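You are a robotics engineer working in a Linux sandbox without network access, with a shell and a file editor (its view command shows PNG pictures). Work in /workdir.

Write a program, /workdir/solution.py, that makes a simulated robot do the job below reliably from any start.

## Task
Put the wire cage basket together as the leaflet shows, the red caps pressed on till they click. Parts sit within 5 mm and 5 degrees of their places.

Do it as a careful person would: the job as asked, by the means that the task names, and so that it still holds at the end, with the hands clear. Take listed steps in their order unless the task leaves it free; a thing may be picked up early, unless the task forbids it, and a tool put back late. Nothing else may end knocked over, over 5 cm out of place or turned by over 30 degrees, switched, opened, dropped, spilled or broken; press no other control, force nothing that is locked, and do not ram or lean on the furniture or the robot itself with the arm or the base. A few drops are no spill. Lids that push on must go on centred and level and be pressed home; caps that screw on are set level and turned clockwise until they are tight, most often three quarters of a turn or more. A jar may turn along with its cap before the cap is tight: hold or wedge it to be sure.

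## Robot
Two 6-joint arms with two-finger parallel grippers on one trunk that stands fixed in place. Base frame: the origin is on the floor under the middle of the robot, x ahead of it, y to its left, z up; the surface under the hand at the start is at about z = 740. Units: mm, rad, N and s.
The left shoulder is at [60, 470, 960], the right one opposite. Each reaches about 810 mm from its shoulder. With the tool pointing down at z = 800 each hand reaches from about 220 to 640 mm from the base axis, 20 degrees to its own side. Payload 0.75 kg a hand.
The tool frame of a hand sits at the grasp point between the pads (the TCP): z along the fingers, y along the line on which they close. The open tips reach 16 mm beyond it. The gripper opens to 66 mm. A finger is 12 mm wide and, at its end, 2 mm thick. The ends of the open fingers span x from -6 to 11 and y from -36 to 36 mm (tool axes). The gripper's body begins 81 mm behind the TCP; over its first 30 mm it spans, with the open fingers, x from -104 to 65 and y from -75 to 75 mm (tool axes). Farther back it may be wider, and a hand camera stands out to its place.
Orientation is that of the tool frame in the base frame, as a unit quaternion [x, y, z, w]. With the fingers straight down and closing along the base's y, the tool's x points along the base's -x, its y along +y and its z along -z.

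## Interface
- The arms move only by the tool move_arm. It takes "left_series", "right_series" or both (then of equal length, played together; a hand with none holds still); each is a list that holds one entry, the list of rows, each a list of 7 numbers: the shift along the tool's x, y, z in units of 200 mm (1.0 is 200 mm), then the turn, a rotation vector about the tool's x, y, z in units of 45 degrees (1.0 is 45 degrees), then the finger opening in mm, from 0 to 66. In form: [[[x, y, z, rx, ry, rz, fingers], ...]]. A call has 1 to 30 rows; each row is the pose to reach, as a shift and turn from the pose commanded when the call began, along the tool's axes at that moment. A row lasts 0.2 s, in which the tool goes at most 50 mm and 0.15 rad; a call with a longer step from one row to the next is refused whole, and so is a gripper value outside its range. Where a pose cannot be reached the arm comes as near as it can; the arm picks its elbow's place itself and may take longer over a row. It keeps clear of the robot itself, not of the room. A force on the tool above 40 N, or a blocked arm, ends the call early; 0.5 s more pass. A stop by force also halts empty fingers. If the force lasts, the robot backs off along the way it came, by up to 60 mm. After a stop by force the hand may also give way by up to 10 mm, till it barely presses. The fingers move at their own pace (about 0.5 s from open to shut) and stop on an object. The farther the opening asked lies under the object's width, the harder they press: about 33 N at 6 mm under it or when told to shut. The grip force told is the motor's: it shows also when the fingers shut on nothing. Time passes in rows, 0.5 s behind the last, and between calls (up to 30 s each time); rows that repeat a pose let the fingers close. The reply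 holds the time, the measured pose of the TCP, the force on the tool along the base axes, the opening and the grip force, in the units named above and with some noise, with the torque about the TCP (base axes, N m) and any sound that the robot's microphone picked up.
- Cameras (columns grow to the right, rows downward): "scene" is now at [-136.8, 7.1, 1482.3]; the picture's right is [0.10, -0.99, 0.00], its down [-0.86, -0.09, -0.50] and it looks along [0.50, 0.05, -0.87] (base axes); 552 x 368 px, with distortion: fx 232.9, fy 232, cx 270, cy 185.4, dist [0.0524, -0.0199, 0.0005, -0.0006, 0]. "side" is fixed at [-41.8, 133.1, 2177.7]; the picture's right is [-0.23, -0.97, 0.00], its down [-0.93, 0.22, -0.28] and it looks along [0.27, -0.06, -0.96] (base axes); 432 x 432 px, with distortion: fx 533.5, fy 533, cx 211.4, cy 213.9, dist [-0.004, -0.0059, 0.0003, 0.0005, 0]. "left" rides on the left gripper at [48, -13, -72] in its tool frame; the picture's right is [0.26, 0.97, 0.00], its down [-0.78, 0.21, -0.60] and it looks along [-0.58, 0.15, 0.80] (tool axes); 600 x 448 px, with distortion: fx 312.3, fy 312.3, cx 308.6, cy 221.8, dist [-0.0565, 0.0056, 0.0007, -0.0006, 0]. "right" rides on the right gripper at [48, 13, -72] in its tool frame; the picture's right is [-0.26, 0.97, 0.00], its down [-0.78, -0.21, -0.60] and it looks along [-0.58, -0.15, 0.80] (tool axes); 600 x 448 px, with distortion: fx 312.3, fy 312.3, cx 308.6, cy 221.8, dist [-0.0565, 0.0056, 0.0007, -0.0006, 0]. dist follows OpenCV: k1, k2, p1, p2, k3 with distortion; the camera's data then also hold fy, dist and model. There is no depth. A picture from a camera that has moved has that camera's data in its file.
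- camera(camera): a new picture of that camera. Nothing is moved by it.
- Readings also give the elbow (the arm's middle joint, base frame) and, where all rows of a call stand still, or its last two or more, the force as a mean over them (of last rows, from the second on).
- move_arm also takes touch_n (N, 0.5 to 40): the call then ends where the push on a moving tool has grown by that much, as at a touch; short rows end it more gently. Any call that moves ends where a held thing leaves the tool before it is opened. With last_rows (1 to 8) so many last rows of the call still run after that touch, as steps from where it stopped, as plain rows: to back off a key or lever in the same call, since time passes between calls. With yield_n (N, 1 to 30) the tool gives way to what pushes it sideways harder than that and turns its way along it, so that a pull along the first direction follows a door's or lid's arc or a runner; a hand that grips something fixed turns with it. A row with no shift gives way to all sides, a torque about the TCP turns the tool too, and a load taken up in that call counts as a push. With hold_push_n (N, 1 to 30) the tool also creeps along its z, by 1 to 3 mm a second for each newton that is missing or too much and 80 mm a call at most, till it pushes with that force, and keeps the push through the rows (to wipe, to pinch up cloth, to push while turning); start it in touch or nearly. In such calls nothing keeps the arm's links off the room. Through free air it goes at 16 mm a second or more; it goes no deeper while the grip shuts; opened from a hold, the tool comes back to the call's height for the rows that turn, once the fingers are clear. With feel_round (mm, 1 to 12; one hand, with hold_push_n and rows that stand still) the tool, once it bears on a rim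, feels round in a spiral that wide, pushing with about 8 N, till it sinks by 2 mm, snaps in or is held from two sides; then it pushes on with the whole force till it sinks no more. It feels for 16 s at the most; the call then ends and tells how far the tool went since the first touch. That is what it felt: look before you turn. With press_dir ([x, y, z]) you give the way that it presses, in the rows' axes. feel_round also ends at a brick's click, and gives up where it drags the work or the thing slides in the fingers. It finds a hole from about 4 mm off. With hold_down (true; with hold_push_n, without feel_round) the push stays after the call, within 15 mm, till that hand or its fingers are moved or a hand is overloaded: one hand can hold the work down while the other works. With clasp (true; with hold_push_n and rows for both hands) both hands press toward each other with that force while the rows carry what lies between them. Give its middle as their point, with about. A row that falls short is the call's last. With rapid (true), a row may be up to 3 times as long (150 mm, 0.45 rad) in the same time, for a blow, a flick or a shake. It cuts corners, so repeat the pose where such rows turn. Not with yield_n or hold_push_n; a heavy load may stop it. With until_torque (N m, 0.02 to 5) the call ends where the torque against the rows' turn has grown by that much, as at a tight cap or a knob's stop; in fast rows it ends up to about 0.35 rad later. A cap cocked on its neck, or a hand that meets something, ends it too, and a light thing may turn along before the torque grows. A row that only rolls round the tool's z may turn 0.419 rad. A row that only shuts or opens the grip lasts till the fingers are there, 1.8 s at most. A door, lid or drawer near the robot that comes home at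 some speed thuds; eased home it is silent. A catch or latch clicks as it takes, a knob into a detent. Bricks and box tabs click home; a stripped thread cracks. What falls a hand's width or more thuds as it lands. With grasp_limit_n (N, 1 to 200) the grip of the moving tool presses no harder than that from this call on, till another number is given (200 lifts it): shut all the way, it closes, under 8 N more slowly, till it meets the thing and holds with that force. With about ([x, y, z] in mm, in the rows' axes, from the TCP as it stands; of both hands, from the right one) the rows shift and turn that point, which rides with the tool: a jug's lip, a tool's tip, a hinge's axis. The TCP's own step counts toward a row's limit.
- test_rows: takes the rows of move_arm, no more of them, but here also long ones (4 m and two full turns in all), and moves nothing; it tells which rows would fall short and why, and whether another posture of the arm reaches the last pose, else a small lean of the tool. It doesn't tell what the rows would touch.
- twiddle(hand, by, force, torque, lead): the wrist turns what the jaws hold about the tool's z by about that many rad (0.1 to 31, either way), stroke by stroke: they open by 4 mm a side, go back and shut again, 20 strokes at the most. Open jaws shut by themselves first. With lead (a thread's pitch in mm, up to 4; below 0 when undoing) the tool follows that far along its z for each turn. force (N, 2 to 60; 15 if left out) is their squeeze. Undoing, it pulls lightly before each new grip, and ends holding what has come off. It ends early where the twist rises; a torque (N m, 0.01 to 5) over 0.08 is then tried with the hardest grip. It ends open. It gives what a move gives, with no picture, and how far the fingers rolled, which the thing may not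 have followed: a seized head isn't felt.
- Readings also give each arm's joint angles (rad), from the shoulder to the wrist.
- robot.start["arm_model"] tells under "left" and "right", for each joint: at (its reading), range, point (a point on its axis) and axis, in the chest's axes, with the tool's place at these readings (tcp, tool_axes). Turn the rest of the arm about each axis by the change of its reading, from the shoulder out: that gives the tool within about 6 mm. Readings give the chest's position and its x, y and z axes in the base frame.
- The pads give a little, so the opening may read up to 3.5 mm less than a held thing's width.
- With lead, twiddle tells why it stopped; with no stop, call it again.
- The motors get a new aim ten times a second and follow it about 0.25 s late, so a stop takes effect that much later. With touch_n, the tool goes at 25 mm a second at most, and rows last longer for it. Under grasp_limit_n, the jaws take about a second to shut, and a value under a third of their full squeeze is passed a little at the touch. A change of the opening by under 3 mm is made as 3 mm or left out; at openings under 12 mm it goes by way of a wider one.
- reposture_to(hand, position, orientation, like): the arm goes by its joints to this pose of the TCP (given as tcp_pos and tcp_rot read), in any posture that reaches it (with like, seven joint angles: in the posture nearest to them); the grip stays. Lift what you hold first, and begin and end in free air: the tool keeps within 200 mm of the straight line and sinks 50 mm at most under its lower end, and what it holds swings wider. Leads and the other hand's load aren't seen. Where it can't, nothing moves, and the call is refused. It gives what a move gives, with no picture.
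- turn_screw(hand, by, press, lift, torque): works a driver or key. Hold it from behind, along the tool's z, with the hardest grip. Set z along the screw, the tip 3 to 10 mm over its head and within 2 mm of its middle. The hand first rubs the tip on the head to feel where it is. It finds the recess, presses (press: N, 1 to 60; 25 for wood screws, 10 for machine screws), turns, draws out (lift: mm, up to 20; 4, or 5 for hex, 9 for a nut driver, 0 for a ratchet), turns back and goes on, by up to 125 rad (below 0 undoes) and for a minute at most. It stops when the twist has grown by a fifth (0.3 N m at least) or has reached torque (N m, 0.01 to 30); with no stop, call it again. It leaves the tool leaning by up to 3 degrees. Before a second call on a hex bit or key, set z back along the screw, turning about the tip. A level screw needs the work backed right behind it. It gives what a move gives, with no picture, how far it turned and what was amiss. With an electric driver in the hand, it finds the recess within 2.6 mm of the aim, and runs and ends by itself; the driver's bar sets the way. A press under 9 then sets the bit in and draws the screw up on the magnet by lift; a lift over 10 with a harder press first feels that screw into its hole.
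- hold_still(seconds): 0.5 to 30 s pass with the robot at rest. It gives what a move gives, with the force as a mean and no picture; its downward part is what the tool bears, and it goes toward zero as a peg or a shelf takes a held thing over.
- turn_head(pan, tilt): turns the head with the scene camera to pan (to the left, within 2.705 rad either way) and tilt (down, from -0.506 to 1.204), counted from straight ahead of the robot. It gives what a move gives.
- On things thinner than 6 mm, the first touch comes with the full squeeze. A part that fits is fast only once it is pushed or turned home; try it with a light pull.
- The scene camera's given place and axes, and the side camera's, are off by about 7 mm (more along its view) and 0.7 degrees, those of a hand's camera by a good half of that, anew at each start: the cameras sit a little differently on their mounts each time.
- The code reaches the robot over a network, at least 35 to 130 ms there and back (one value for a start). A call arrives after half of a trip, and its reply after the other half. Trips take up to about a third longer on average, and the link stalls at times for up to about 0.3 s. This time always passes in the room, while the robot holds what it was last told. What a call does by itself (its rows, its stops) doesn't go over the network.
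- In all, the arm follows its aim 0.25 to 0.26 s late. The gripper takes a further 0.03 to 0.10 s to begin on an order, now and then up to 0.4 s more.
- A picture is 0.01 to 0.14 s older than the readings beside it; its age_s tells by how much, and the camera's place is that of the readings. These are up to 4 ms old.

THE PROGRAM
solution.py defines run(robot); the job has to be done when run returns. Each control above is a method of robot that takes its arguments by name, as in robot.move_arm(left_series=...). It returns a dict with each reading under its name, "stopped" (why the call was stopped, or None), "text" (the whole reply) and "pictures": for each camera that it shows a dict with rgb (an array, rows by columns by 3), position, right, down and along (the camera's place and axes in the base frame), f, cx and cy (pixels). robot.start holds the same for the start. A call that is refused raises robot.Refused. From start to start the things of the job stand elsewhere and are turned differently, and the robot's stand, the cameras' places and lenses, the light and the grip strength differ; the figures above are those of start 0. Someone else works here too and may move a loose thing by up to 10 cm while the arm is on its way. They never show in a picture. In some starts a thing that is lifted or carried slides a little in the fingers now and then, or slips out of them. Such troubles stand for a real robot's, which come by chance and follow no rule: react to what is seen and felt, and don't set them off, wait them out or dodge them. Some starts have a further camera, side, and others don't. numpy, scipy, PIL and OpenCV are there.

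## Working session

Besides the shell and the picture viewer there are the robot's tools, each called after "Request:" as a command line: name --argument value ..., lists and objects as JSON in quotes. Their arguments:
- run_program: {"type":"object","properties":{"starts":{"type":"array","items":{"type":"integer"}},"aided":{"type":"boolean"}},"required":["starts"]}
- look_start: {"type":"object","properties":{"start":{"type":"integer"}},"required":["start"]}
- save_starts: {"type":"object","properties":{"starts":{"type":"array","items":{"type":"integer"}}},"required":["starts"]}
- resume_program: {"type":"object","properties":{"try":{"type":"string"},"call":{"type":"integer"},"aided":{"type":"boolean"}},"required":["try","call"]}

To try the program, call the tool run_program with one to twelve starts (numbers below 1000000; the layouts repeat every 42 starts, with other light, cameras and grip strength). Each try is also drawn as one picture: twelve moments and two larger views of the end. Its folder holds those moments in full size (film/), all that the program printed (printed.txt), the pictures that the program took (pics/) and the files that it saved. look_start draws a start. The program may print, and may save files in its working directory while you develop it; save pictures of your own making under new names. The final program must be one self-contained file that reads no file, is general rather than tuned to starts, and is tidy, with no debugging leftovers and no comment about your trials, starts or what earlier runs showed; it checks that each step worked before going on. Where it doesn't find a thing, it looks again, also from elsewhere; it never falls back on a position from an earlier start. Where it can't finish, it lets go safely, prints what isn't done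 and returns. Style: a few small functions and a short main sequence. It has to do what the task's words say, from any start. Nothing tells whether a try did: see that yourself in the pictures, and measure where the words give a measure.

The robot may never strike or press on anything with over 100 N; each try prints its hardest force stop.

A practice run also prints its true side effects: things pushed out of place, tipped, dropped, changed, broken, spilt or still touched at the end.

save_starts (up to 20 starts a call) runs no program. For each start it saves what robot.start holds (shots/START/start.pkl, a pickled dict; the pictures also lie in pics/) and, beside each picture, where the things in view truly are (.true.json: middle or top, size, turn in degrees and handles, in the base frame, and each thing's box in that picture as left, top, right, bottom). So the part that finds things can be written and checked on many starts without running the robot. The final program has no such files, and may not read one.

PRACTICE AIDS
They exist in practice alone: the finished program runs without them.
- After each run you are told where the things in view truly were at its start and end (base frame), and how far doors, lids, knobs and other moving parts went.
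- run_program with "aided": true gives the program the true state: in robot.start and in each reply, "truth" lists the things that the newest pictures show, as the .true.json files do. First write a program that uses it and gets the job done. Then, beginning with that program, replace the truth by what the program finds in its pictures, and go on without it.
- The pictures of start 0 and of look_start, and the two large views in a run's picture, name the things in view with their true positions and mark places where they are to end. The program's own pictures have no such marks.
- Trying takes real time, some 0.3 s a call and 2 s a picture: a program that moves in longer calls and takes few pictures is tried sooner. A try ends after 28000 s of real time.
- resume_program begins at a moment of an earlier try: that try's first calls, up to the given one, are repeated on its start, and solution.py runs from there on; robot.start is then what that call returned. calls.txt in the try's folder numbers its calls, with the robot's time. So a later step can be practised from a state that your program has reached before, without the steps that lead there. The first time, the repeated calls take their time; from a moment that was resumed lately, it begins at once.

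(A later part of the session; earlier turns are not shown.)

```bash
cd /workdir/dev; python3 build.py final; export OMP_NUM_THREADS=1 OPENBLAS_NUM_THREADS=1; cat src/78_hunt.py; cat src/75_survey.py; cat src/60_room.py; cat build.py
```

```text
1932 lines


# ---------------------------------------------------------------- finding a part that has fallen or swung

WAYS = 12   # directions of edges that are told apart
FOUND = 0.14   # the score from which a pose is believed
FLIPS = np.array([np.eye(4)] + [turn(axis, np.pi) for axis in 'xyz'])


def way_of(dx, dy):
    return np.rint(np.arctan2(dy, dx) * (WAYS / np.pi)).astype(int) % WAYS


def changes(room, view, rays, part):
    """How much the head's picture has changed since a part was fetched, but for the place that it came from."""
    image, places = room.before
    change = sample(np.linalg.norm(np.log((view.image + 10) / (image + 10)), axis=2), view.project(rays))
    if part in places:
        block, place = Shape().box(*part.kind.bulk[0].ravel()), inverse(room.head.pose) @ places[part]
        change.flat[hidden(2000 * rays.reshape(-1, 3), block, place, 8)] = 0
    return (change / 0.15 - 0.5).clip(0, 1)


class Clue:
    """The edges in a picture that no known thing accounts for, made ready for trying many poses of a part."""

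    def __init__(self, room, view, camera, part):
        others, self.eye = [thing for thing in room.things if thing is not part], camera.pose
        self.view, self.marks = view, part.kind.far.marks()
        rays = np.dstack([(np.dstack(np.meshgrid(*map(np.arange, view.size))) - view.centre) / view.focal, np.ones(view.size[::-1])])
        shade = 30 * colour_maps(view, self.eye)['red'] if part.kind is CAP else view.image.mean(2) / view.grain
        shade = sample(shade, view.project(rays))
        self.changed = changes(room, view, rays, part) if camera is room.head and part.parent.kind else 0 * shade
        dx, dy = cv2.Sobel(shade, -1, 1, 0), cv2.Sobel(shade, -1, 0, 1)
        edges = (cv2.Canny(np.int16(dx), np.int16(dy), 12, 24, L2gradient=True) > 0) & (way_of(dy, -dx) == np.arange(WAYS)[:, None, None])
        samples, known = room.belief.visible(view, camera, others, room.screens(camera.parent)), np.zeros_like(edges)
        known[(way_of(*(samples['normal'][:, ::-1] * [1, -1]).T), *self.pixels(*(samples['point'][:, :2] / samples['point'][:, 2:]).T))] = True
        edges &= ~maximum_filter(known, (3, 7, 7), mode='wrap')
        self.away = np.array([cv2.distanceTransform(np.uint8(~layer), cv2.DIST_L2, 3) for layer in maximum_filter(edges, (3, 1, 1), mode='wrap')])
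        coarse = 2000 * rays[2::4, 2::4]
        depth = 2000 * np.min([free_share(coarse.reshape(-1, 3), shape, inverse(self.eye) @ pose, grow)
                               for shape, pose, grow in room.screens(camera.parent, others, -2)], axis=0)
        self.depth = np.pad(cv2.resize(depth.reshape(coarse.shape[:2]), view.size - 8, interpolation=cv2.INTER_NEAREST), 4)

    def focus(self, blur):
        """Sets how many pixels off a mark may lie. A hit counts for less among dense edges, for more on a change."""
        hit = np.exp(-0.5 * (self.away / blur) ** 2)
        self.worth = hit - 0.05 - 0.85 * np.array([cv2.blur(layer, (61, 61)) for layer in hit])
        self.bonus = 0.7 * cv2.GaussianBlur(self.changed, (0, 0), blur / 2.5)

    def pixels(self, x, y):
        view = self.view
        return [(value * float(view.focal[k]) + float(view.centre[k] + 0.5)).clip(0, view.size[k] - 1).astype(int) for k, value in ((1, y), (0, x))]

    def rate(self, poses):
        (x, y, z), (dx, dy, dz) = (np.moveaxis(np.float32(inverse(self.eye) @ poses)[:, :3] @ marks, 1, 0) for marks in self.marks)
        x, y = x / z.clip(1), y / z.clip(1)
        (row, column), dx, dy = self.pixels(x, y), dx - x * dz, dy - y * dz
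        worth = self.worth[way_of(dx, dy), row, column] + self.bonus[row, column] * np.sqrt(dx * dx + dy * dy).clip(0, 1)
        return np.mean(worth * (z < self.depth[row, column]), axis=1)


def jolts(random, count, mm, degrees):
    """Random motions, from a tenth of a size up to all of it."""
    steps = random.normal(size=(count, 6)) * doubt_of(mm, degrees) * 0.1 ** random.random((count, 1))
    motions = np.tile(np.eye(4), (count, 1, 1))
    motions[:, :3, :3], motions[:, :3, 3] = Rotation.from_rotvec(steps[:, 3:]).as_matrix(), steps[:, :3]
    return motions


def fallen_poses(random, kind, place, spread, count=30000):
    """Random poses in which a part may have come to rest near a place: flat or leaning, on the table or on something."""
    yaw, side, end = random.uniform(0, 4, (3, count)) * np.pi / 2
    level = random.random(count) < 0.5
    poses = turn('z', yaw) @ turn('x', side - level * (side % (np.pi / 2))) @ turn('y', end - end % (np.pi / 2)) @ shift(*-kind.middle)
    poses[:, :2, 3] += place[:2] + jolts(random, count, spread, 0)[:, :2, 3]
    poses[:, 2, 3] = TABLE + random.choice([0, 0, 12, 32, 50], count) - np.min(poses[:, 2, :3] @ kind.points.T, axis=1)
    return poses


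def unlikeliness(part):
    """A function that tells how unlikely poses are for a part, given where it was thought to be."""
    def fallen(poses):
        sunk = TABLE - np.min(poses[:, 2, :3] @ corners.T + poses[:, 2, 3:], axis=1)
        gone = np.linalg.norm((poses - was)[:, :2] @ np.r_[part.kind.middle, 1], axis=1)
        on_edge = abs(poses[:, 2, 0] * poses[:, 2, 1]) * (part.kind is POST)
        return (sunk - 4).clip(0) / 100 + gone / 4000 + (1 - poses[:, 2, 2]) / 40 + on_edge / 30

    def swung(poses):
        tools = np.linalg.inv(poses) @ was @ grasp
        slid, twisted = np.linalg.norm((tools - grasp)[:, :3] @ PAD[:, 3], axis=1), abs((tools - grasp)[:, :3, 1] @ edge)
        return (slid - 15).clip(0) / 100 + (twisted - 0.1).clip(0) + (1 - tools[:, :3, 2] @ grasp[:3, 2]) / 40

    was, corners = part.pose, box_points(part.kind.bulk[0], 999)
    grasp = inverse(part.on_parent) @ inverse(PAD)
    edge = np.cross(part.kind.up_at(grasp), (0, 1, 0)) if part.kind in PANELS else (0, 0, 1)
    return fallen if part.parent.kind else swung


def best_poses(random, kind, clues, poses, penalty):
    """Improves many guesses at a part's pose by random changes, keeping ever fewer. Gives them, best first, and its score."""
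    def rate(poses):
        return np.mean([clue.rate(poses) for clue in clues], axis=0) - penalty(poses)

    middle, size = shift(*kind.middle), np.ptp(kind.bulk[0], axis=1)
    for blur, keep in ((7, 3000), (6, 1000), (5, 500), (4, 200), (3, 80), (2, 30), (1.5, 10)):
        for clue in clues:
            clue.focus(blur)
        poses = poses[np.argsort(-np.concatenate([rate(some) for some in np.array_split(poses, 10)]))[:keep]]
        for _ in range(6):
            count = 3000 // keep * keep
            motions = jolts(random, count, 3 * blur, 3 * blur)
            leaps = random.random(count) < 0.25
            motions[leaps] = (FLIPS[random.integers(0, 4, count)] @ jolts(random, count, size / 3, 0))[leaps]
            tries = np.r_[[poses], poses @ middle @ motions.reshape(-1, keep, 4, 4) @ inverse(middle)]
            poses = tries[rate(tries.reshape(-1, 4, 4)).reshape(-1, keep).argmax(0), np.arange(keep)]
    note('hunt', np.sort(-rate(poses))[[0, 9]] * -100, [int(100 * clue.rate(poses[[rate(poses).argmax()]])[0]) for clue in clues])  # DEV
    return poses[np.argsort(-rate(poses))], rate(poses).max()


def look_round(room, part, target, distances, clues):
    """Adds clues from the free hands' cameras, each looking at a point from a new side."""
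    def merit(q):
        eye = arm.frames(q)[-1] @ arm.camera.local
        around = apply(inverse(eye), target + box_points((-30, 30, -30, 30, 0, 0), 20))
        blocked = np.mean(np.any([hidden(around, shape, inverse(eye) @ pose) for shape, pose, _ in screens], axis=0))
        ray = unit(eye[:3, 3] - target)
        return min(np.linalg.norm(ray - unit(clue.eye[:3, 3] - target)) for clue in clues) + ray[2] / 3 - blocked - around[0, 2] / 700

    free = sorted((arm for arm in room.arms if not arm.load), key=lambda arm: np.linalg.norm(arm.shoulder - target))
    for arm, count in zip(free, (2, 1)):
        screens = room.screens(arm, [thing for thing in room.things if thing is not part])
        keep_out = [(shift(*target), (-110, 110, -110, 110, -110, 90))] + room.other(arm).bulk()
        postures = list(gazes(arm, target, distances, room.obstacles(more=keep_out)))
        for _ in range(min(count, len(postures))):
            travel(room, arm, max(postures, key=merit), OPEN)
            picture = room.picture(arm)
            room.study(*picture, [part])
            dump('clue', (room, *picture, part))  # DEV
            clues.append(Clue(room, *picture, part))
        park(room, arm)


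def find_lost(room):
    """Finds the part that is not where it was thought to be: from afar first, then from nearer till two rounds agree."""
    part, random = room.lost, room.belief.random
    holder, penalty, clues = part.parent, unlikeliness(part), [Clue(room, *room.picture(), part)]
    dump('clue', (room, clues[0].view, room.head, part))  # DEV
    before, poses = part.on_parent, np.array([shift(z=z) @ part.pose for z in range(0, 170, 3)])
    for near in (False, True, True):
        target = apply(part.pose, part.kind.middle)
        look_round(room, part, target, (280, 340, 420, 500) if near else (400, 480, 560), clues)
        guesses = (fallen_poses(random, part.kind, target, 100 if near else 250) if holder.kind
                   else holder.pose @ jolts(random, 9000, 20, 90) @ before)
        poses, score = best_poses(random, part.kind, clues, np.r_[poses, guesses], penalty)
        part.put(holder, inverse(holder.pose) @ poses[0] if score > FOUND else before, doubt_of(2.5, 2.5))
        note('FOUND', part.kind.name, part.pose[2, :3], true_of(part))  # DEV
        if near and (not holder.kind or np.linalg.norm(apply(part.pose, part.kind.middle) - target) < 15):
            break
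    if score <= FOUND:
        raise Trouble(f'the {part.kind.name} is nowhere to be seen')
    room.lost = None


# ---------------------------------------------------------------- getting to know the room

def lookouts(room):
    """Readies one camera after another to look over the table: the head's, then the hands' from several places."""
    yield None
    yield None
    for arm in room.arms[::-1]:
        for x, y in ((620, 300), (380, 330), (330, 60), (560, 60)):
            target = np.array([x, y * np.sign(arm.shoulder[1]), TABLE])
            for q in itertools.islice(gazes(arm, target, (450, 520), room.obstacles()), 1):
                travel(room, arm, q, OPEN)
                yield arm
        park(room, arm)


def set_found(thing, camera, pose):
    """Stands a thing where a camera saw it on the table; it shares that camera's error."""
    eye, motion = camera.locate()
    ray, motion = pose[:3, 3] - eye[:3, 3], twists(shift(*-pose[:3, 3])) @ motion
    motion[:3] -= np.outer(ray / ray[2], motion[2])
    motion[3:5] = 0
    doubt = doubt_of((3, 3, 0.2), 0.05) if thing.kind is CAP else doubt_of((8, 8, 0.2), (0.05, 0.05, 3))
    thing.put(None, pose, doubt, twists(shift(*pose[:3, 3])) @ motion)


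def find(room, kind, skip=0):
    """Looks for a kind of thing till it is found, passing over the first few lookouts if asked to."""
    for viewer in itertools.islice(lookouts(room), skip, None):
        view, camera = room.picture(viewer)
        score, pose = search(view, camera.pose, kind, room.screens(viewer, room.things, 3))
        note('find', kind.name, float(score))  # DEV
        if score > 0.25:
            thing = room.add(kind, None, pose, doubt_of(0, 0))
            set_found(thing, camera, pose)
            return thing
    raise Trouble(f'no {kind.name} is to be seen')


def find_again(room):
    """Follows the deck, the rack or the stand, should someone have moved one of them."""
    view, head = room.picture()
    for thing in (*room.all(DECK), *room.all(RACK), *room.all(STAND)):
        others = [other for other in room.things if not other.rides_on(thing)]
        score, pose = search(view, head.pose, thing.kind, room.screens(None, others, 3))
        if score > 0.25 and np.linalg.norm(pose[:2, 3] - thing.pose[:2, 3]) > 18:
            x, y, *_, yaw = to_step(inverse(thing.pose) @ pose)
            motion = shift(x, y) @ turn('z', (yaw + np.pi / 4) % (np.pi / 2) - np.pi / 4)
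            room.choose((view, head), thing, [(np.eye(4), doubt_of(0, 0)), (motion, doubt_of((8, 8, 0), (0, 0, 4)))])
    room.study(view, head, [*filter(None, (room.lost, *(arm.load for arm in room.arms)))])


def survey(room):
    """Parks the arms, finds the things, and learns each arm's errors from a few looks at them. Gives the deck."""
    room.things = []
    for arm in room.arms:
        arm.follow([arm.q + 0.15 * RISE])
        arm.reposture(PARKED)
        gauge_camera(room, arm)
    room.take(room.robot.turn_head(pan=0.0, tilt=0.85))
    deck, rack, stand, _ = (find(room, kind) for kind in (DECK, RACK, STAND, LEAFLET))
    for kind, y in RACK_SLOTS:
        room.add(kind, rack, shift(0, y, 12), doubt_of((0.8, 0.5, 0.2), (0.9, 0.1, 0.2)))
    unsure = [stand] + [room.add(POST, stand, shift(36 * sx, 40 * sy, 8), doubt_of(0.2, 0.2)) for sx, sy in CORNERS]
    view, head = room.picture()
    room.study(view, head, unsure)
    room.wall = room.all(LEAFLET)[0].pose[0, 3] + 190
    for holder in (stand, rack):
        arm = min(room.arms, key=lambda arm: abs(arm.shoulder[1] - holder.pose[1, 3]))
        for thing in (deck, deck, holder, holder):
            errors = np.eye(len(room.belief.mean))[[*arm.offsets, thing.slots[5]]]
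            turn_to(room, arm, apply(thing.pose, (0, 0, 50)), errors, distances=(340, 450))
            picture = room.picture(arm)
            if thing in unsure:   # the stand is nearly square: try it both ways round
                room.choose(picture, stand, [(turn('z', angle), doubt_of(0, 0)) for angle in (0, np.pi / 2)], 0)
                unsure = []
            room.study(*picture, unsure)
        park(room, arm)
    room.front = front_edge(view, head.pose)
    return deck


# ---------------------------------------------------------------- the room

def is_misfit(seen, share):
    return seen * (0.35 - share) > 5


class Room:
    """The robot, the things, and the belief that ties them together."""

    def __init__(self, robot):
        self.robot, self.belief, self.troubles = robot, Belief(), (Trouble, robot.Refused)
        self.arms = [Arm(self, 'left'), Arm(self, 'right')]
        self.head = Frame(self.belief, None, np.eye(4), doubt_of((8, 8, 12), 0.9))
        self.things, self.front, self.wall = [], 300.0, 760.0
        self.seated, self.snaps, self.pulls, self.lost, self.before = {}, 0, 0, None, None

    def take(self, reply):
        for arm in self.arms:
            arm.take(reply)
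        self.snaps += 'snap' in reply['text'] or 'click' in reply['text']
        return reply

    def add(self, kind, parent, local, doubt):
        self.things.append(Frame(self.belief, parent, local, doubt, kind))
        return self.things[-1]

    def all(self, kind):
        return [thing for thing in self.things if thing.kind is kind]

    def other(self, arm):
        return self.arms[arm is self.arms[0]]

    def screens(self, viewer, things=(), grow=0):
        """What may block a camera's view: the arms, and some things."""
        arms = [screen for arm in self.arms for screen in arm.screens(arm is viewer)]
        return arms + [(thing.kind.far, thing.pose, grow) for thing in things]

    def picture(self, arm=None):
        """A picture from an arm's camera, or else from the head's."""
        name = arm.side if arm else 'scene'
        view = View(self.robot.camera(camera=name)['pictures'][name])
        if arm:
            arm.read(arm.q, view.told @ inverse(arm.camera.local), 0.002)
        else:
            self.head.local = view.told
        return view, arm.camera if arm else self.head

    def remember(self):
        """Keeps a picture from the head and the things' places, to tell later what has changed."""
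        self.before = self.picture()[0].image, {thing: thing.pose for thing in self.things}

    def look(self, arm=None, but=()):
        return self.study(*self.picture(arm), but)

    def study(self, view, camera, but=()):
        """Learns from the things that fit a picture. Gives each thing's samples in view and the share that fit."""
        def observe(left_out):
            things = [thing for thing in self.things if thing not in left_out]
            return belief.observe(view, camera, things, self.screens(camera.parent, left_out))

        belief = self.belief
        before = belief.mean.copy(), belief.cov
        fits = observe(but)
        misfits = [thing for thing in fits if is_misfit(*fits[thing])]
        if len(misfits) == len(fits):
            belief.mean, belief.cov = before
        elif misfits or belief.surprise > 35:
            belief.mean, belief.cov = before
            self.relax(6 * (belief.surprise > 35))
            fits |= observe([*but, *misfits])
        self.relax(1)
        return fits

    def choose(self, picture, frame, guesses, favour=1):
        """Moves a frame by the one of some guesses (a motion and its doubt) that fits a picture best; the first is favoured."""
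        belief, riders = self.belief, [thing for thing in self.things if thing.rides_on(frame)]
        before, best = (belief.mean, belief.cov, frame.local), (-np.inf, None)
        for number, (motion, doubt) in enumerate(guesses):
            belief.mean, belief.cov, frame.local = map(np.copy, before)
            frame.move(motion, doubt)
            state = belief.mean.copy(), belief.cov, frame.local
            fits = belief.observe(*picture, self.things, self.screens(picture[1].parent))
            score = sum(seen * (share - 0.25) for seen, share in map(fits.get, riders)) - belief.surprise / 10
            score += (number == 0) * favour * (2 + 0.15 * abs(score))
            best = max(best, (score, state, number), key=lambda entry: entry[0])
        belief.mean, belief.cov, frame.local = best[1]
        if best[2]: note('chose', best[2], 'for', riders[0].kind.name)  # DEV

    def relax(self, scale):
        """Lets a little doubt creep back in, so that no false match is believed for good."""
        for arm in self.arms:
            self.belief.fade(arm.offsets, 1, scale * 0.015 * DEG)
            arm.camera.loosen(scale * doubt_of(0.02, 0.005))
        for thing in self.things:
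            thing.loosen(scale * (doubt_of(0.03, 0.03) if thing.parent else doubt_of((0.1, 0.1, 0), (0, 0, 0.06))))

    def obstacles(self, but=(), more=()):
        """The table, the wall, the robot's stand and the things."""
        fixed = [(0, 2000, -2000, 2000, 0, TABLE), (self.wall, 2000, -2000, 2000, 0, 2000), (-900, 185, -900, 900, 0, 835)]
        things = [(thing.pose, thing.kind.bulk) for thing in self.things if thing not in but]
        return Boxes([(np.eye(4), fixed), *things, *more])


def gauge_camera(room, arm):
    """Learns where a hand's camera sits from the outlines of its fingers."""
    for opening in (24, OPEN):
        arm.grip(opening)
        arm.pads.put(arm, np.eye(4), doubt_of(0.15, 0.05))
        arm.pads.kind = Kind('fingers', finger_shape(arm.width, True), HAND_BULK)
        room.belief.observe(*room.picture(arm), [arm.pads], [])
    arm.pads.kind = None
import sys,glob,re
mode=sys.argv[1];extra=sys.argv[2:]
s=''.join(open(f).read() for f in sorted(glob.glob('/workdir/dev/src/*.py')))
if mode=='final':
    s=''.join(l for l in s.splitlines(True) if not l.rstrip().endswith('# DEV')).rstrip()+'\n'
else:
    for f in extra: s+='\n'+open(f).read()
    s+='\n'+open('/workdir/dev/hooks.py').read()
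compile(s,'solution.py','exec')
open('/workdir/solution.py','w').write(s);print(len(s.splitlines()),'lines')
```

```bash
cd /workdir/dev; cat src/25_things.py; cat src/70_plan.py
```

```text
def box_points(box, spacing):
    """Points all over the surface of a box (x0, x1, y0, y1, z0, z1)."""
    box = np.reshape(box, (3, 2))
    grid = np.array(list(itertools.product(*(np.linspace(a, b, int((b - a) / spacing) + 2) for a, b in box))))
    return grid[np.any(grid[:, :, None] == box, axis=(1, 2))]


class Boxes:
    """Boxes to keep clear of, given as pairs of a pose and the boxes in its frame."""

    def __init__(self, placed):
        pairs = [(inverse(pose), box) for pose, boxes in placed for box in np.reshape(boxes, (-1, 3, 2))]
        self.axes = np.float32([pose[:3, :3] for pose, box in pairs])
        self.middle = np.float32([box.mean(1) - pose[:3, 3] for pose, box in pairs])[..., None]
        self.half = np.float32([np.diff(box) / 2 for pose, box in pairs])

    def gaps(self, points):
        """How far some points stay clear of each box."""
        return (abs(self.axes @ np.float32(points).T - self.middle) - self.half).max(1).min(1)

    def clearance(self, points):
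        return self.gaps(points).min()


# ---------------------------------------------------------------- the hand

PAD = shift(2.5, 0, 7)   # the middle of the pads in the tool frame
HAND_BULK = [(-26, 20, -77, 77, -104, -79), (-114, 22, -25, 25, -142, -94), (20, 68, -24, 24, -100, -76),
             (-38, 38, -38, 38, -230, -140)]
HAND_POINTS = np.concatenate([box_points(box, 24) for box in HAND_BULK])
FINGER_RINGS = [rectangle(-3, 8, 0, 2, 16.5), rectangle(-17, 19, 1.5, 17, -20), rectangle(-31, 28, 4, 28, -50),
                rectangle(-27, 25, 4, 28, -80)]
FINGER_POINTS = np.concatenate([np.linspace(a, b, 4) for a, b in zip(FINGER_RINGS, FINGER_RINGS[1:])]).reshape(-1, 3)


def on_fingers(points, width):
    return [(np.array(points) + [0, width / 2, 0]) * [1, side, 1] for side in (-1, 1)]


@functools.lru_cache(32)
def hand_points(width):
    return np.concatenate([HAND_POINTS, *on_fingers(FINGER_POINTS, width)])


@functools.lru_cache(32)
def hand_bulk(width):
    slices = [finger[k:k + 8] for finger in on_fingers(FINGER_POINTS, width) for k in (0, 4, 8, 16, 20)]
    slices += on_fingers(FINGER_POINTS[24:], width)
    return HAND_BULK + [np.c_[piece.min(0), piece.max(0)].ravel() for piece in slices]


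@functools.cache
def finger_shape(width, outline=False):
    """The fingers at an opening: with the edges that the hand's camera sees, or as a screen only."""
    shape, tip = Shape(), [[-2.5, 0, 16.5], [7.55, 0, 16.55], [7.55, 1.55, 16.55], [-2.5, 1.55, 16.5]]
    root = ([[-26.1, 6.55, -49.5], [18.6, 1.55, -19.5], [14.55, 17.85, -19.5], [-20.2, 19.95, -49.5]] if outline
            else [[-31, 6.5, -62], [19, 1.5, -20], [21, 32, -50], [-31, 30, -62]])
    knuckle = [[(x, y, z) for x, z in ((11, -31), (22, -36), (26, -43), (28, -52), (25, -80), (11, -80))] for y in (4, 29)]
    for rings in on_fingers([tip, root], width):
        shape.solid(*rings, tone=BLACK if outline else None)
        shape.edges = np.r_[shape.edges[:-8], shape.edges[-4:]]
    for rings in on_fingers(knuckle, width):
        shape.solid(*rings, tone=None)
    return shape


def grasp_at(point, yaw, tilt, roll=0):
    """The tool's pose with the pads at a point: pointing down, but for a tilt about the line on which they close
    and a roll of that line."""
    return shift(*point) @ turn('z', yaw * DEG) @ turn('x', roll * DEG) @ turn('y', np.pi - tilt * DEG) @ inverse(PAD)


# ---------------------------------------------------------------- the things

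DECK_TOP, CLIP_TOP, TENON, POST_TOP, STUD_TOP, CAP_TOP = 32.0, 68.0, 22.0, 147.0, 155.0, 18.0
SOCKET_X, SOCKET_Y, PLATE = 128.0, 88.0, 31.0
CORNERS = list(itertools.product((-1, 1), repeat=2))


class Kind:
    """A sort of thing: its shapes from near and far, its bulk as boxes, and its grasps, each with a cost.

    Its twins are the turns that leave it the same.
    """

    def __init__(self, name, near, bulk, far=None, width=0, twins=2, grasps=()):
        self.name, self.near, self.far, self.width = name, near, far or near, width
        self.bulk = np.reshape(bulk, (-1, 3, 2)).astype(float)
        self.middle = self.bulk[0].mean(1)
        self.feet = np.outer(self.bulk[0, 0], (twins <= 4, 0, 0))   # the ends of its lower edge; a round thing's centre
        self.twins = [turn('z', 2 * np.pi * k / twins) for k in range(twins)]
        self.points = box_points(self.bulk[0], 16)
        own = Boxes([(np.eye(4), bulk)])
        self.grasps = [(grasp, cost) for grasp, cost in grasps if own.clearance(apply(grasp, HAND_POINTS)) > 5]

    def width_at(self, grasp):
        """How wide it is between the pads: a panel's plate can also be taken from edge to edge."""
        by_edges = self in PANELS and abs(grasp[2, 1]) > 0.9 and abs(self.bulk[0, 2, 1] - PLATE / 2 - grasp[2, 3]) < 7
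        return PLATE if by_edges else self.width

    def is_wire_at(self, grasp):
        return self in PANELS and np.linalg.norm((grasp @ PAD)[:3, 3] - (0, 0, self.bulk[0, 2, 1])) > 32

    def up_at(self, grasp):
        """Which of its axes should point up in a grasp: a panel should hang from the edge that is held."""
        out = ((grasp @ PAD)[:3, 3] - self.middle) / np.ptp(self.bulk[0], axis=1) * [1, 0, 1]
        return np.sign(out) * (abs(out) == abs(out).max()) if self in PANELS else np.eye(3)[2]

    def shape_from(self, mm_per_pixel):
        return self.near if mm_per_pixel < 1.7 else self.far


def deck_kind():
    shape = Shape().box(-150, 150, -110, 110, 0, DECK_TOP, BLACK)
    for sx, sy in CORNERS:
        shape.patch(rectangle(-8.2, 8.2, -8.2, 8.2, DECK_TOP) + [sx * SOCKET_X, sy * SOCKET_Y, 0], DARKER)
        cheek = ((3.5, DECK_TOP), (3.5, 59), (7.3, CLIP_TOP))
        shape.solid(*(rectangle(x, 8.3, 59, 81, z) * [sx, sy, 1] for x, z in cheek), tone=DARKER)
    for x in (-95, -70, -45, 45, 70, 95):
        shape.patch(rectangle(x - 5.7, x + 5.7, -59.9, 59.9, DECK_TOP + 0.8), LIGHTER)
    bulk = [(-150, 150, -110, 110, 0, DECK_TOP), (-9, 9, 59, 81, 0, CLIP_TOP), (-9, 9, -81, -59, 0, CLIP_TOP)]
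    grasps = [(grasp_at((0, y, 52), 90, tilt), (tilt / 40) ** 2) for y in (-70, 70) for tilt in range(-50, 51, 10)]
    return Kind('deck', shape, bulk, None, 17, 2, grasps)


def post_kind():
    near = Shape().box(-6, 6, -6, 6, TENON, POST_TOP).box(-6.5, 6.5, -6.5, 6.5, 0, TENON + 1)
    near.solid(circle(3.8, POST_TOP, 8), circle(3.8, STUD_TOP, 8), tone=None)
    for sx, sy in CORNERS:
        near.solid(*(rectangle(w, 14, w, 14, z) * [sx, sy, 1] for w, z in ((3.65, TENON), (3.65, 140), (6.1, POST_TOP))))
    far = Shape().box(-14, 14, -14, 14, TENON, POST_TOP).box(-6.5, 6.5, -6.5, 6.5, 0, TENON + 1)
    grasps = [(grasp_at((0, 0, z), 0, tilt), ((tilt - 20) / 50) ** 2 + ((z - 80) / 32) ** 2)
              for z in (125, 100, 75, 50) for tilt in range(-130, 131, 10)]
    return Kind('post', near, (-14, 14, -14, 14, 0, STUD_TOP), far, 28, 4, grasps)


def panel_grasps(length, height, cell_middles):
    """By the plate's faces; by the top wire; and, for a fallen panel, by the plate's edges or the other outer wires."""
    end, top, centre = length / 2 - 2.5, height - 2.5, min(cell_middles, key=abs)
    grasps = [(grasp_at((0, 0, height - 14), 0, tilt), (tilt / 45) ** 2) for tilt in range(-64, 65, 8)]
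    grasps += [(grasp_at((18 * side, 0, height - 12), 0, -side * tilt), 0.5 + (tilt / 45) ** 2)
               for side in (-1, 1) for tilt in range(-24, 81, 8)]
    for x, roll in itertools.product(cell_middles, range(-72, 73, 12)):
        lever = abs(x) * np.cos(roll * DEG) * length * height / 30000   # how hard its weight twists it between the pads
        price = 2 + (lever / 27) ** 4 + (roll / 50) ** 2
        grasps += [(grasp_at((x - 8 * np.sin(tilt * DEG), 0, top), 0, tilt, roll), price + (tilt / 40) ** 2)
                   for tilt in range(-36, 37, 12) if 40 < abs(x) < 70 and lever < 41]
    grasps += [(grasp_at((centre, 0, height - PLATE / 2), 0, tilt, roll) @ shift(z=-11 - abs(tilt) / 10), 22 + abs(tilt) / 5)
               for roll in (-90, 90) for tilt in range(-30, 31, 15)]
    grasps += [(shift(x, 0, z) @ turn('y', angle * DEG) @ grasp_at((0, 0, 0), 0, tilt, roll), 20 + np.hypot(tilt, roll) / 30)
               for angle, x, z in ((90, end, height / 2), (180, centre, 2.5), (270, -end, height / 2))
               for roll in range(-75, 76, 25) for tilt in (-20, 0, 20)]
    return grasps


def panel_kind(name, length, height, cells):
    shape, end = Shape().box(-26, 26, -3, 3, height - PLATE, height), length / 2 - 2.5
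    for k, x in enumerate(np.linspace(-end, end, cells + 1)):
        shape.wire((x, 0, 9), (x, 0, height - 9), 1.5 if k % cells else 2.5, (30, 0, 0))
    for k, z in enumerate(np.linspace(2.5, height - 2.5, 4)):
        shape.wire((6 - end, 0, z), (end - 6, 0, z), 1.5 if k % 3 else 2.5, (0, 0, 40 if k < 3 else 200))
    grasps = panel_grasps(length, height, np.linspace(-end, end, 2 * cells + 1)[1::2])
    return Kind(name, shape, (-length / 2, length / 2, -3, 3, 0, height), None, 6, 2, grasps)


def cap_kind():
    shape = Shape().solid(circle(17.4, 0), circle(17.4, 16.3), tone=RED)
    grasps = [(grasp_at((0, 0, 13), 0, tilt), (tilt / 50) ** 2) for tilt in range(-175, 181, 5)]
    grasps += [(grasp_at((0, 0, 13), 0, side * tilt) @ shift(z=-4), 6) for side in (-1, 1) for tilt in range(12, 55, 3)]
    return Kind('cap', shape, (-17, 17, -17, 17, 0, CAP_TOP), None, 35, 48, grasps)


def leaflet_kind():
    shape, sheet = Shape(), shift(0, 0, 5.5) @ turn('x', 60 * DEG)
    shape.patch(apply(sheet, rectangle(-210, 210, 0, 300, 0)), ANY)
    shape.solid(*(apply(sheet, rectangle(-210, 210, 0, 300, z)) for z in (-3, -1)), tone=None)
    shape.patch(apply(sheet, rectangle(106, 197, 31, 97, 0)), BLACK)
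    shape.patch(apply(sheet, [(-197, 187, 0), (-166, 215, 0), (-105, 191, 0), (-138, 164, 0)]), BLACK)
    return Kind('leaflet', shape, [(-215, 215, z * 0.57 - 5, 195, 0, z + 55) for z in range(0, 260, 54)], twins=1)


DECK, POST, CAP, LEAFLET = deck_kind(), post_kind(), cap_kind(), leaflet_kind()
DIVIDER = panel_kind('divider', 156, 96, 5)
SHORT, LONG = panel_kind('short panel', 162, 123, 5), panel_kind('long panel', 242, 123, 8)
PANELS = DIVIDER, SHORT, LONG
STAND = Kind('post stand', Shape().box(-62, 62, -66, 66, 0, 30, DARKER), (-62, 62, -66, 66, 0, 30))
RACK_SLOTS = list(zip((DIVIDER, SHORT, SHORT, LONG, LONG), range(-130, 131, 65)))
RACK_CLIPS = [(x - 12, x + 12, y - 9, y + 9, 0, 50) for kind, y in RACK_SLOTS for x in kind.bulk[0, 0] * 0.94]
RACK = Kind('panel rack', Shape().box(-127, 127, -145, 145, 0, 12, DARKER), [(-127, 127, -145, 145, 0, 12)] + RACK_CLIPS, twins=1)
for clip in RACK_CLIPS:
    RACK.near.box(*clip, tone=None)



# ---------------------------------------------------------------- planning grasps and views

STAND_OFF, HAND_GAP = 55.0, 12.0
ATTITUDES = np.array([turn('z', yaw * DEG) @ turn('y', pitch * DEG) @ turn('x', roll * DEG) for yaw in range(0, 360, 20)
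                      for pitch in range(-150, 181, 30) for roll in range(-90, 91, 30)])
Hold = collections.namedtuple('Hold', 'arm grasp q cost')


def strain(q):
    """The cost of a posture: none well inside the joints' ranges, endless at their ends."""
    room = np.minimum(q - JOINT_LIMITS[0], JOINT_LIMITS[1] - q) - [0, 0.01, 0.2, 0, 0.05, 0.04]
    return 9 * np.sum(np.where(room < 0, np.inf, np.maximum(1 - room / [0.1, 0.19, 0.5, 0.4, 0.3, 0.3], 0) ** 3), axis=-1)


def crowding(gaps, enough=16.0):
    return np.inf if gaps.min() < 1.5 else 12 * np.linalg.norm(np.maximum(1 - gaps / enough, 0) ** 3)


def tipping(kind, grasp, a, b):
    """The cost of a panel's tipping over on the direct way from one posture to another."""
    q = np.moveaxis(np.linspace(a, b, 5), -1, 0)
    tool = turn('y', q[1] + q[2]) @ turn('z', q[3]) @ turn('y', q[4]) @ turn('z', q[5])
    upright = tool[..., 2, :3] @ (kind.up_at(grasp) @ grasp[:3, :3])
    return (kind in PANELS) * 30 * (upright[::4].min(0) - upright.min(0)) ** 2


def opening_for(kind, grasp):
    return kind.width_at(grasp) + 20


def cheapest(costs, surcharge):
    """The least cost and its index, given lower bounds and a function that works out the rest for an index."""
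    best = np.inf, None
    for index in np.argsort(costs)[:200]:
        if costs[index] < best[0] - 0.1:
            best = min(best, (costs[index] + surcharge(index), index), key=lambda entry: entry[0])
    return best


def rate_grasp(arm, kind, grasp, pose, lift, obstacles, held=False):
    """The cost of holding a part at a pose and a lift above it, and the twin of that pose that is best for it."""
    def crowded(k):
        stages = (near[k], opening), ((near[k] + back[k]) / 2, opening), (back[k], OPEN)
        return crowding(np.min([obstacles.gaps(arm.points(q, hand_points(width))) for q, width in stages], axis=0))

    tools, opening = pose @ kind.twins @ grasp, opening_for(kind, grasp)
    above, near, back = arm.joints_to(np.array([shift(z=lift) @ tools, tools, tools @ shift(z=-STAND_OFF)]))
    costs = np.max([strain(above), strain(near), strain(back) / 2], axis=0)
    cost, index = cheapest(costs + tipping(kind, grasp, arm.q, above) if held else costs, crowded)
    return cost, None if index is None else kind.twins[index]


def rate_grasps(room, kind, pose, lift, obstacles):
    """The ways to hold a part at a pose, by arm and grasp number."""
    holds = {}
    for arm, (number, (grasp, price)) in itertools.product(room.arms, enumerate(kind.grasps)):
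        cost, twin = rate_grasp(arm, kind, grasp, pose, lift, obstacles)
        if twin is not None:
            holds[arm, number] = Hold(arm, twin @ grasp, arm.joints_to(pose @ twin @ grasp), cost + price)
    return holds


def by_cost(holds):
    return sorted(holds.values(), key=lambda hold: hold.cost)


def meeting_pose(room, part, holds):
    """A pose in the air at which both arms reach their grasps on a part: if it can be, low and well over the table,
    upright, and near the postures that the arms come from and go on to."""
    def crowded(k):
        clouds = [hold.arm.points(q[k], hand_points(OPEN)) for hold, q in postures]
        apart = [Boxes(postures[a][0].arm.bulk(postures[a][1][k])[:2]).clearance(clouds[b]) for a, b in ((0, 2), (2, 0))]
        return crowding(np.r_[apart, obstacles.gaps(np.r_[(*clouds, apply(poses[k], part.kind.points))])] - 20, 20)

    obstacles = room.obstacles([part])
    places = np.array([shift(room.front + x, y, TABLE + z) for x in (30, 90, 150) for y in (-70, 70) for z in (160, 220, 280, 340)])
    poses = (places[:, None] @ ATTITUDES @ shift(*-part.kind.middle)).reshape(-1, 4, 4)
    postures = [(hold, hold.arm.joints_to(poses @ hold.grasp @ shift(z=-back))) for hold in holds for back in (0, STAND_OFF)]
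    costs = sum(strain(q) / 2 + abs(q[:, 3]) / 10 + abs(q - hold.q).sum(1) / 12 for hold, q in postures)
    costs += (15 if part.kind in PANELS else 2) * (1 - poses[:, 2, :3] @ part.kind.up_at(holds[0].grasp) + abs(poses[:, 2, 1]) / 4)
    costs += np.repeat((places[:, 2, 3] - TABLE) / 150 + ((places[:, 0, 3] - room.front - 150) / 80) ** 2, len(ATTITUDES))
    for hold, q in postures[::2]:
        tips = tipping(part.kind, hold.grasp, hold.q, q[costs < np.inf]) * (hold.q is not PARKED)
        costs[costs < np.inf] += np.where(tips < 6, tips, np.inf)
    index = cheapest(costs, crowded)[1]
    return None if index is None else poses[index]


def hands_apart(kind, grasp, other, gap):
    boxes = Boxes([(grasp, hand_bulk(kind.width_at(grasp) + 10))])
    stages = (0, opening_for(kind, other)), (STAND_OFF, OPEN)
    return all(boxes.clearance(apply(other @ shift(z=-back), hand_points(width))) > gap for back, width in stages)


def plan_meeting(room, part, given, taken, gap):
    """The twin of the taker's grasp with which a part can be handed over, and the part's pose for that; or None."""
    for grasp in part.kind.twins @ taken.grasp:
        if hands_apart(part.kind, given.grasp, grasp, gap):
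            pose = meeting_pose(room, part, [given, taken._replace(grasp=grasp)])
            if pose is not None:
                return grasp, pose


def plan_handover(room, part, given, puts, gap):
    """A meeting after which the other arm can place a part, or else hand it back for that; or None."""
    kind, taker = part.kind, room.other(given.arm)
    lasts = [twin @ put.grasp for put in by_cost(puts) if put.arm is given.arm for twin in kind.twins][:60]
    middles = (Hold(taker, grasp, PARKED, price) for grasp, price in sorted(kind.grasps, key=lambda entry: entry[1])
               if any(hands_apart(kind, given.grasp, twin @ grasp, gap) for twin in kind.twins)
               and any(hands_apart(kind, grasp, last, HAND_GAP) for last in lasts))
    holds = itertools.chain((put for put in by_cost(puts) if put.arm is taker), middles)
    return next(filter(None, (plan_meeting(room, part, given, taken, gap) for taken in holds)), None)


def plan_pick(room, parts, puts):
    """Which of some parts to pick up and how, given the holds that can put it in place; or None."""
    picks = [(part, key, pick) for part in parts
             for key, pick in rate_grasps(room, part.kind, part.pose, 50, room.obstacles([part])).items()]
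    plans = []
    for (part, key, pick), (put_key, put) in itertools.product(picks, puts.items()):
        if key == put_key:
            extra = tipping(part.kind, pick.grasp, pick.q, put.q) - part.kind.grasps[key[1]][1]
            plans.append((pick.cost + put.cost + extra, part, pick, None))
        elif put.arm is not pick.arm and part.kind is not CAP:
            plans.append((pick.cost + put.cost + 5, part, pick, put))
    for rank, (cost, part, pick, taken) in enumerate(sorted(plans, key=lambda plan: plan[0])):
        if not taken or rank < 5000 and plan_meeting(room, part, pick, taken, HAND_GAP):
            note('plan', part.kind.name, cost, pick.arm.side, describe(pick.grasp), bool(taken))  # DEV
            return part, pick
    for part, _, pick in sorted(picks, key=lambda entry: entry[2].cost)[:60]:
        if plan_handover(room, part, pick, puts, HAND_GAP - 2):
            note('plan', part.kind.name, 100 + pick.cost, pick.arm.side, describe(pick.grasp))  # DEV
            return part, pick
    dump('noplan', (room, parts, puts))  # DEV


def gazes(arm, target, distances, obstacles):
    """Postures from which an arm's camera has a point in the free part of its picture."""
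    heading = np.arctan2(*(target - arm.shoulder)[1::-1]) / DEG + arm.belief.random.uniform(-10, 10)
    for distance, swing, tilt in itertools.product(distances, (0, -25, 25, -50, 50, -75, 75), (25, 0, 50, -20)):
        seen = apply(arm.camera.local, np.array([0, -0.28, 0.96]) * distance)
        q = arm.joints_to(grasp_at(target, heading + swing, tilt) @ PAD @ shift(*-seen))
        if strain(q) < 4 and obstacles.clearance(arm.points(q, hand_points(OPEN))) > 30:
            yield q


def relative_motion(thing, other, points):
    """How points move with one thing against another, per unit of each of the belief's corrections."""
    motion = thing.locate()[1] - other.locate()[1]
    return np.concatenate([twists(shift(*-point))[:3] @ motion for point in points])


def turn_to(room, arm, target, motion, drop=0.0, distances=(180, 230, 290, 360, 440, 530)):
    """Brings an arm's camera to where its picture of a point tells most about some motion.
    It leaves room for the other hand to go down by a drop, and to draw back."""
    belief, here, root = room.belief, arm.q, room.belief.root()

    def doubt_left(q):
        arm.q = q
        samples = belief.visible(arm.lens, arm.camera, room.things, room.screens(arm))
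        before_deck = hidden(9 * samples['point'], DECK.far, inverse(arm.camera.pose) @ room.all(DECK)[0].pose)
        samples, arm.q = select(samples, ~before_deck | (samples['tone'] != WIRE)), here
        of_load = np.array([thing is other.load for thing in room.things])[samples['thing']]
        shown = 300 + of_load * samples['weight'] @ np.sqrt(abs(samples['point'][:, 2]))
        return np.sum(motion @ narrowed(root, samples['rate'] @ root, samples['trust'] / 3) * motion) / shown ** 2

    other = room.other(arm)
    leeway = [shift(z=-down) @ other.pose @ shift(z=-back) for down in (0, drop) for back in (0, STAND_OFF)]
    obstacles = room.obstacles(more=[bulk for tool in leeway for bulk in other.bulk(other.joints_to(tool))])
    postures = list(itertools.islice(gazes(arm, target, distances, obstacles), 28))
    if len(postures) < 3: note('few gazes', len(postures))  # DEV
    if postures:
        travel(room, arm, min(postures, key=doubt_left), OPEN)
```

```bash
cd /workdir/dev; export OMP_NUM_THREADS=1 OPENBLAS_NUM_THREADS=1; cat dry.py | head -80; (timeout 500 python3 dry.py 0 36 2>&1 | tail -8)
```

```text
"""dry run of all planning: python3 dry.py [-v] layouts"""
exec(open('/workdir/dev/plantest.py').read().split("if __name__")[0])
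truths=lambda n:pickle.load(open('/workdir/dev/layouts.pkl','rb'))[n]
V='-v' in sys.argv;L=[]
def describe(g):
    p=(g@PAD)[:3,3];return f"{p[0]:.0f},{p[2]:.0f}/{np.arccos(-g[2,2].clip(-1,1))/DEG:.0f}"
def true_of(t): return ''
def note(*a):
    if V and a[0][0]!=' ' and a[0] not in('hover','entered','placed','gripped'): print(*a)
    if a[0]=='plan': L.append(f" {a[1][0]}{a[2]:.0f}{'w' if abs(int(a[4].split(',')[0]))>30 else '^' if ',125' in a[4] else ''}")
    if a[0]=='plan handover': L.append('H')
    if a[0]=='few gazes': L.append(f'(g{a[1]})')
    if a[0]=='  tilt' and a[1]>33: L.append(f'/{a[1]}')
    if a[0]=='  pull': L.append('<')
    if a[0]=='plan relay': L.append('R')
    if a[0]=='tight route': L.append(f'(t{a[2][0]:.0f})')
    if a[0]=='TROUBLE': L.append(f'[{a[1]}]');raise KeyError
def send(s,aims,opening=None):
    s.opening=float(s.opening if opening is None else opening);s.aim=aims[-1];s.bias=0;c=s.command_for(s.aim);s.q=s.q+np.sign(d:=2*s.aim-c-s.q)*(abs(d)-(s.command_for(s.aim,1)-c)).clip(0);s.width=s.opening or s.span;s.room.rows+=len(aims)+3
Arm.send=send;Arm.reposture=lambda *a:None
def press(s,*a,**k): s.room.snaps+=1
Arm.press=press
Room.picture=lambda s,a=None:(None,None);Room.study=lambda s,*a:{t:(99,1) for t in s.things};Room.remember=lambda s:None;Room.choose=lambda *a:None;Room.take=lambda *a:None
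Fake.hold_still=lambda *a,**k:None;Fake.Refused=OSError
def loose_parts(room,kind,n): P=[p for p in room.all(kind) if p not in room.seated.values()];return [p for p in P if kind is CAP and p.parent] or P
def setup(n):
    room=fake_room(n%100);deck=room.all(DECK)[0];room.rows=0;z=doubt_of(.1,.1)
    room.front=min([deck.pose[0,3]-185]+[c.pose[0,3]-50 for c in room.all(CAP)])
    while len(room.all(CAP))<4: room.add(CAP,None,shift(room.front+50,deck.pose[1,3]-200-60*len(room.all(CAP)),TABLE),z)
    if n>=100:
        r=np.random.default_rng(n);b=room.belief
        for a in room.arms:
            for sl in (a.offsets,a.base.slots): b.mean[sl]=r.normal(size=6)*np.sqrt(b.cov[sl,sl])
        e=r.normal(size=2)*4
        for t in room.things:
            if not t.parent: t.local=shift(*e)@t.local
    for a in room.arms: a.aim=a.command_for(PARKED)
    return room,deck
if __name__=='__main__':
 for n in [int(x) for x in sys.argv[1:] if x!='-v']:
    t=time.time();L.clear()
    try:
        room,deck=setup(n);survey=lambda r:deck;KIND=DECK;get_ready(room)
        for seat in frame_seats(deck): KIND=seat.kind;fill(room,seat)
        for seat in cap_seats(room.all(POST)): KIND=CAP;fill(room,seat)
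    except (KeyError,IndexError) as e: L.append(repr(e))
    print(n,''.join(L),f'| {room.rows/5:.0f}s cpu{time.time()-t:.0f}',flush=True)
0  p7H p0(t5) p0 p0(t6)(t7) d0 s0 s7H l6w l1 c8 c37R c4 c7 c10 | 750s cpu81
36  p19H p1 p15^H p0 d4/36 s2 s8H l11H l4w c12 c37R c5 c8 c9 | 799s cpu61
```

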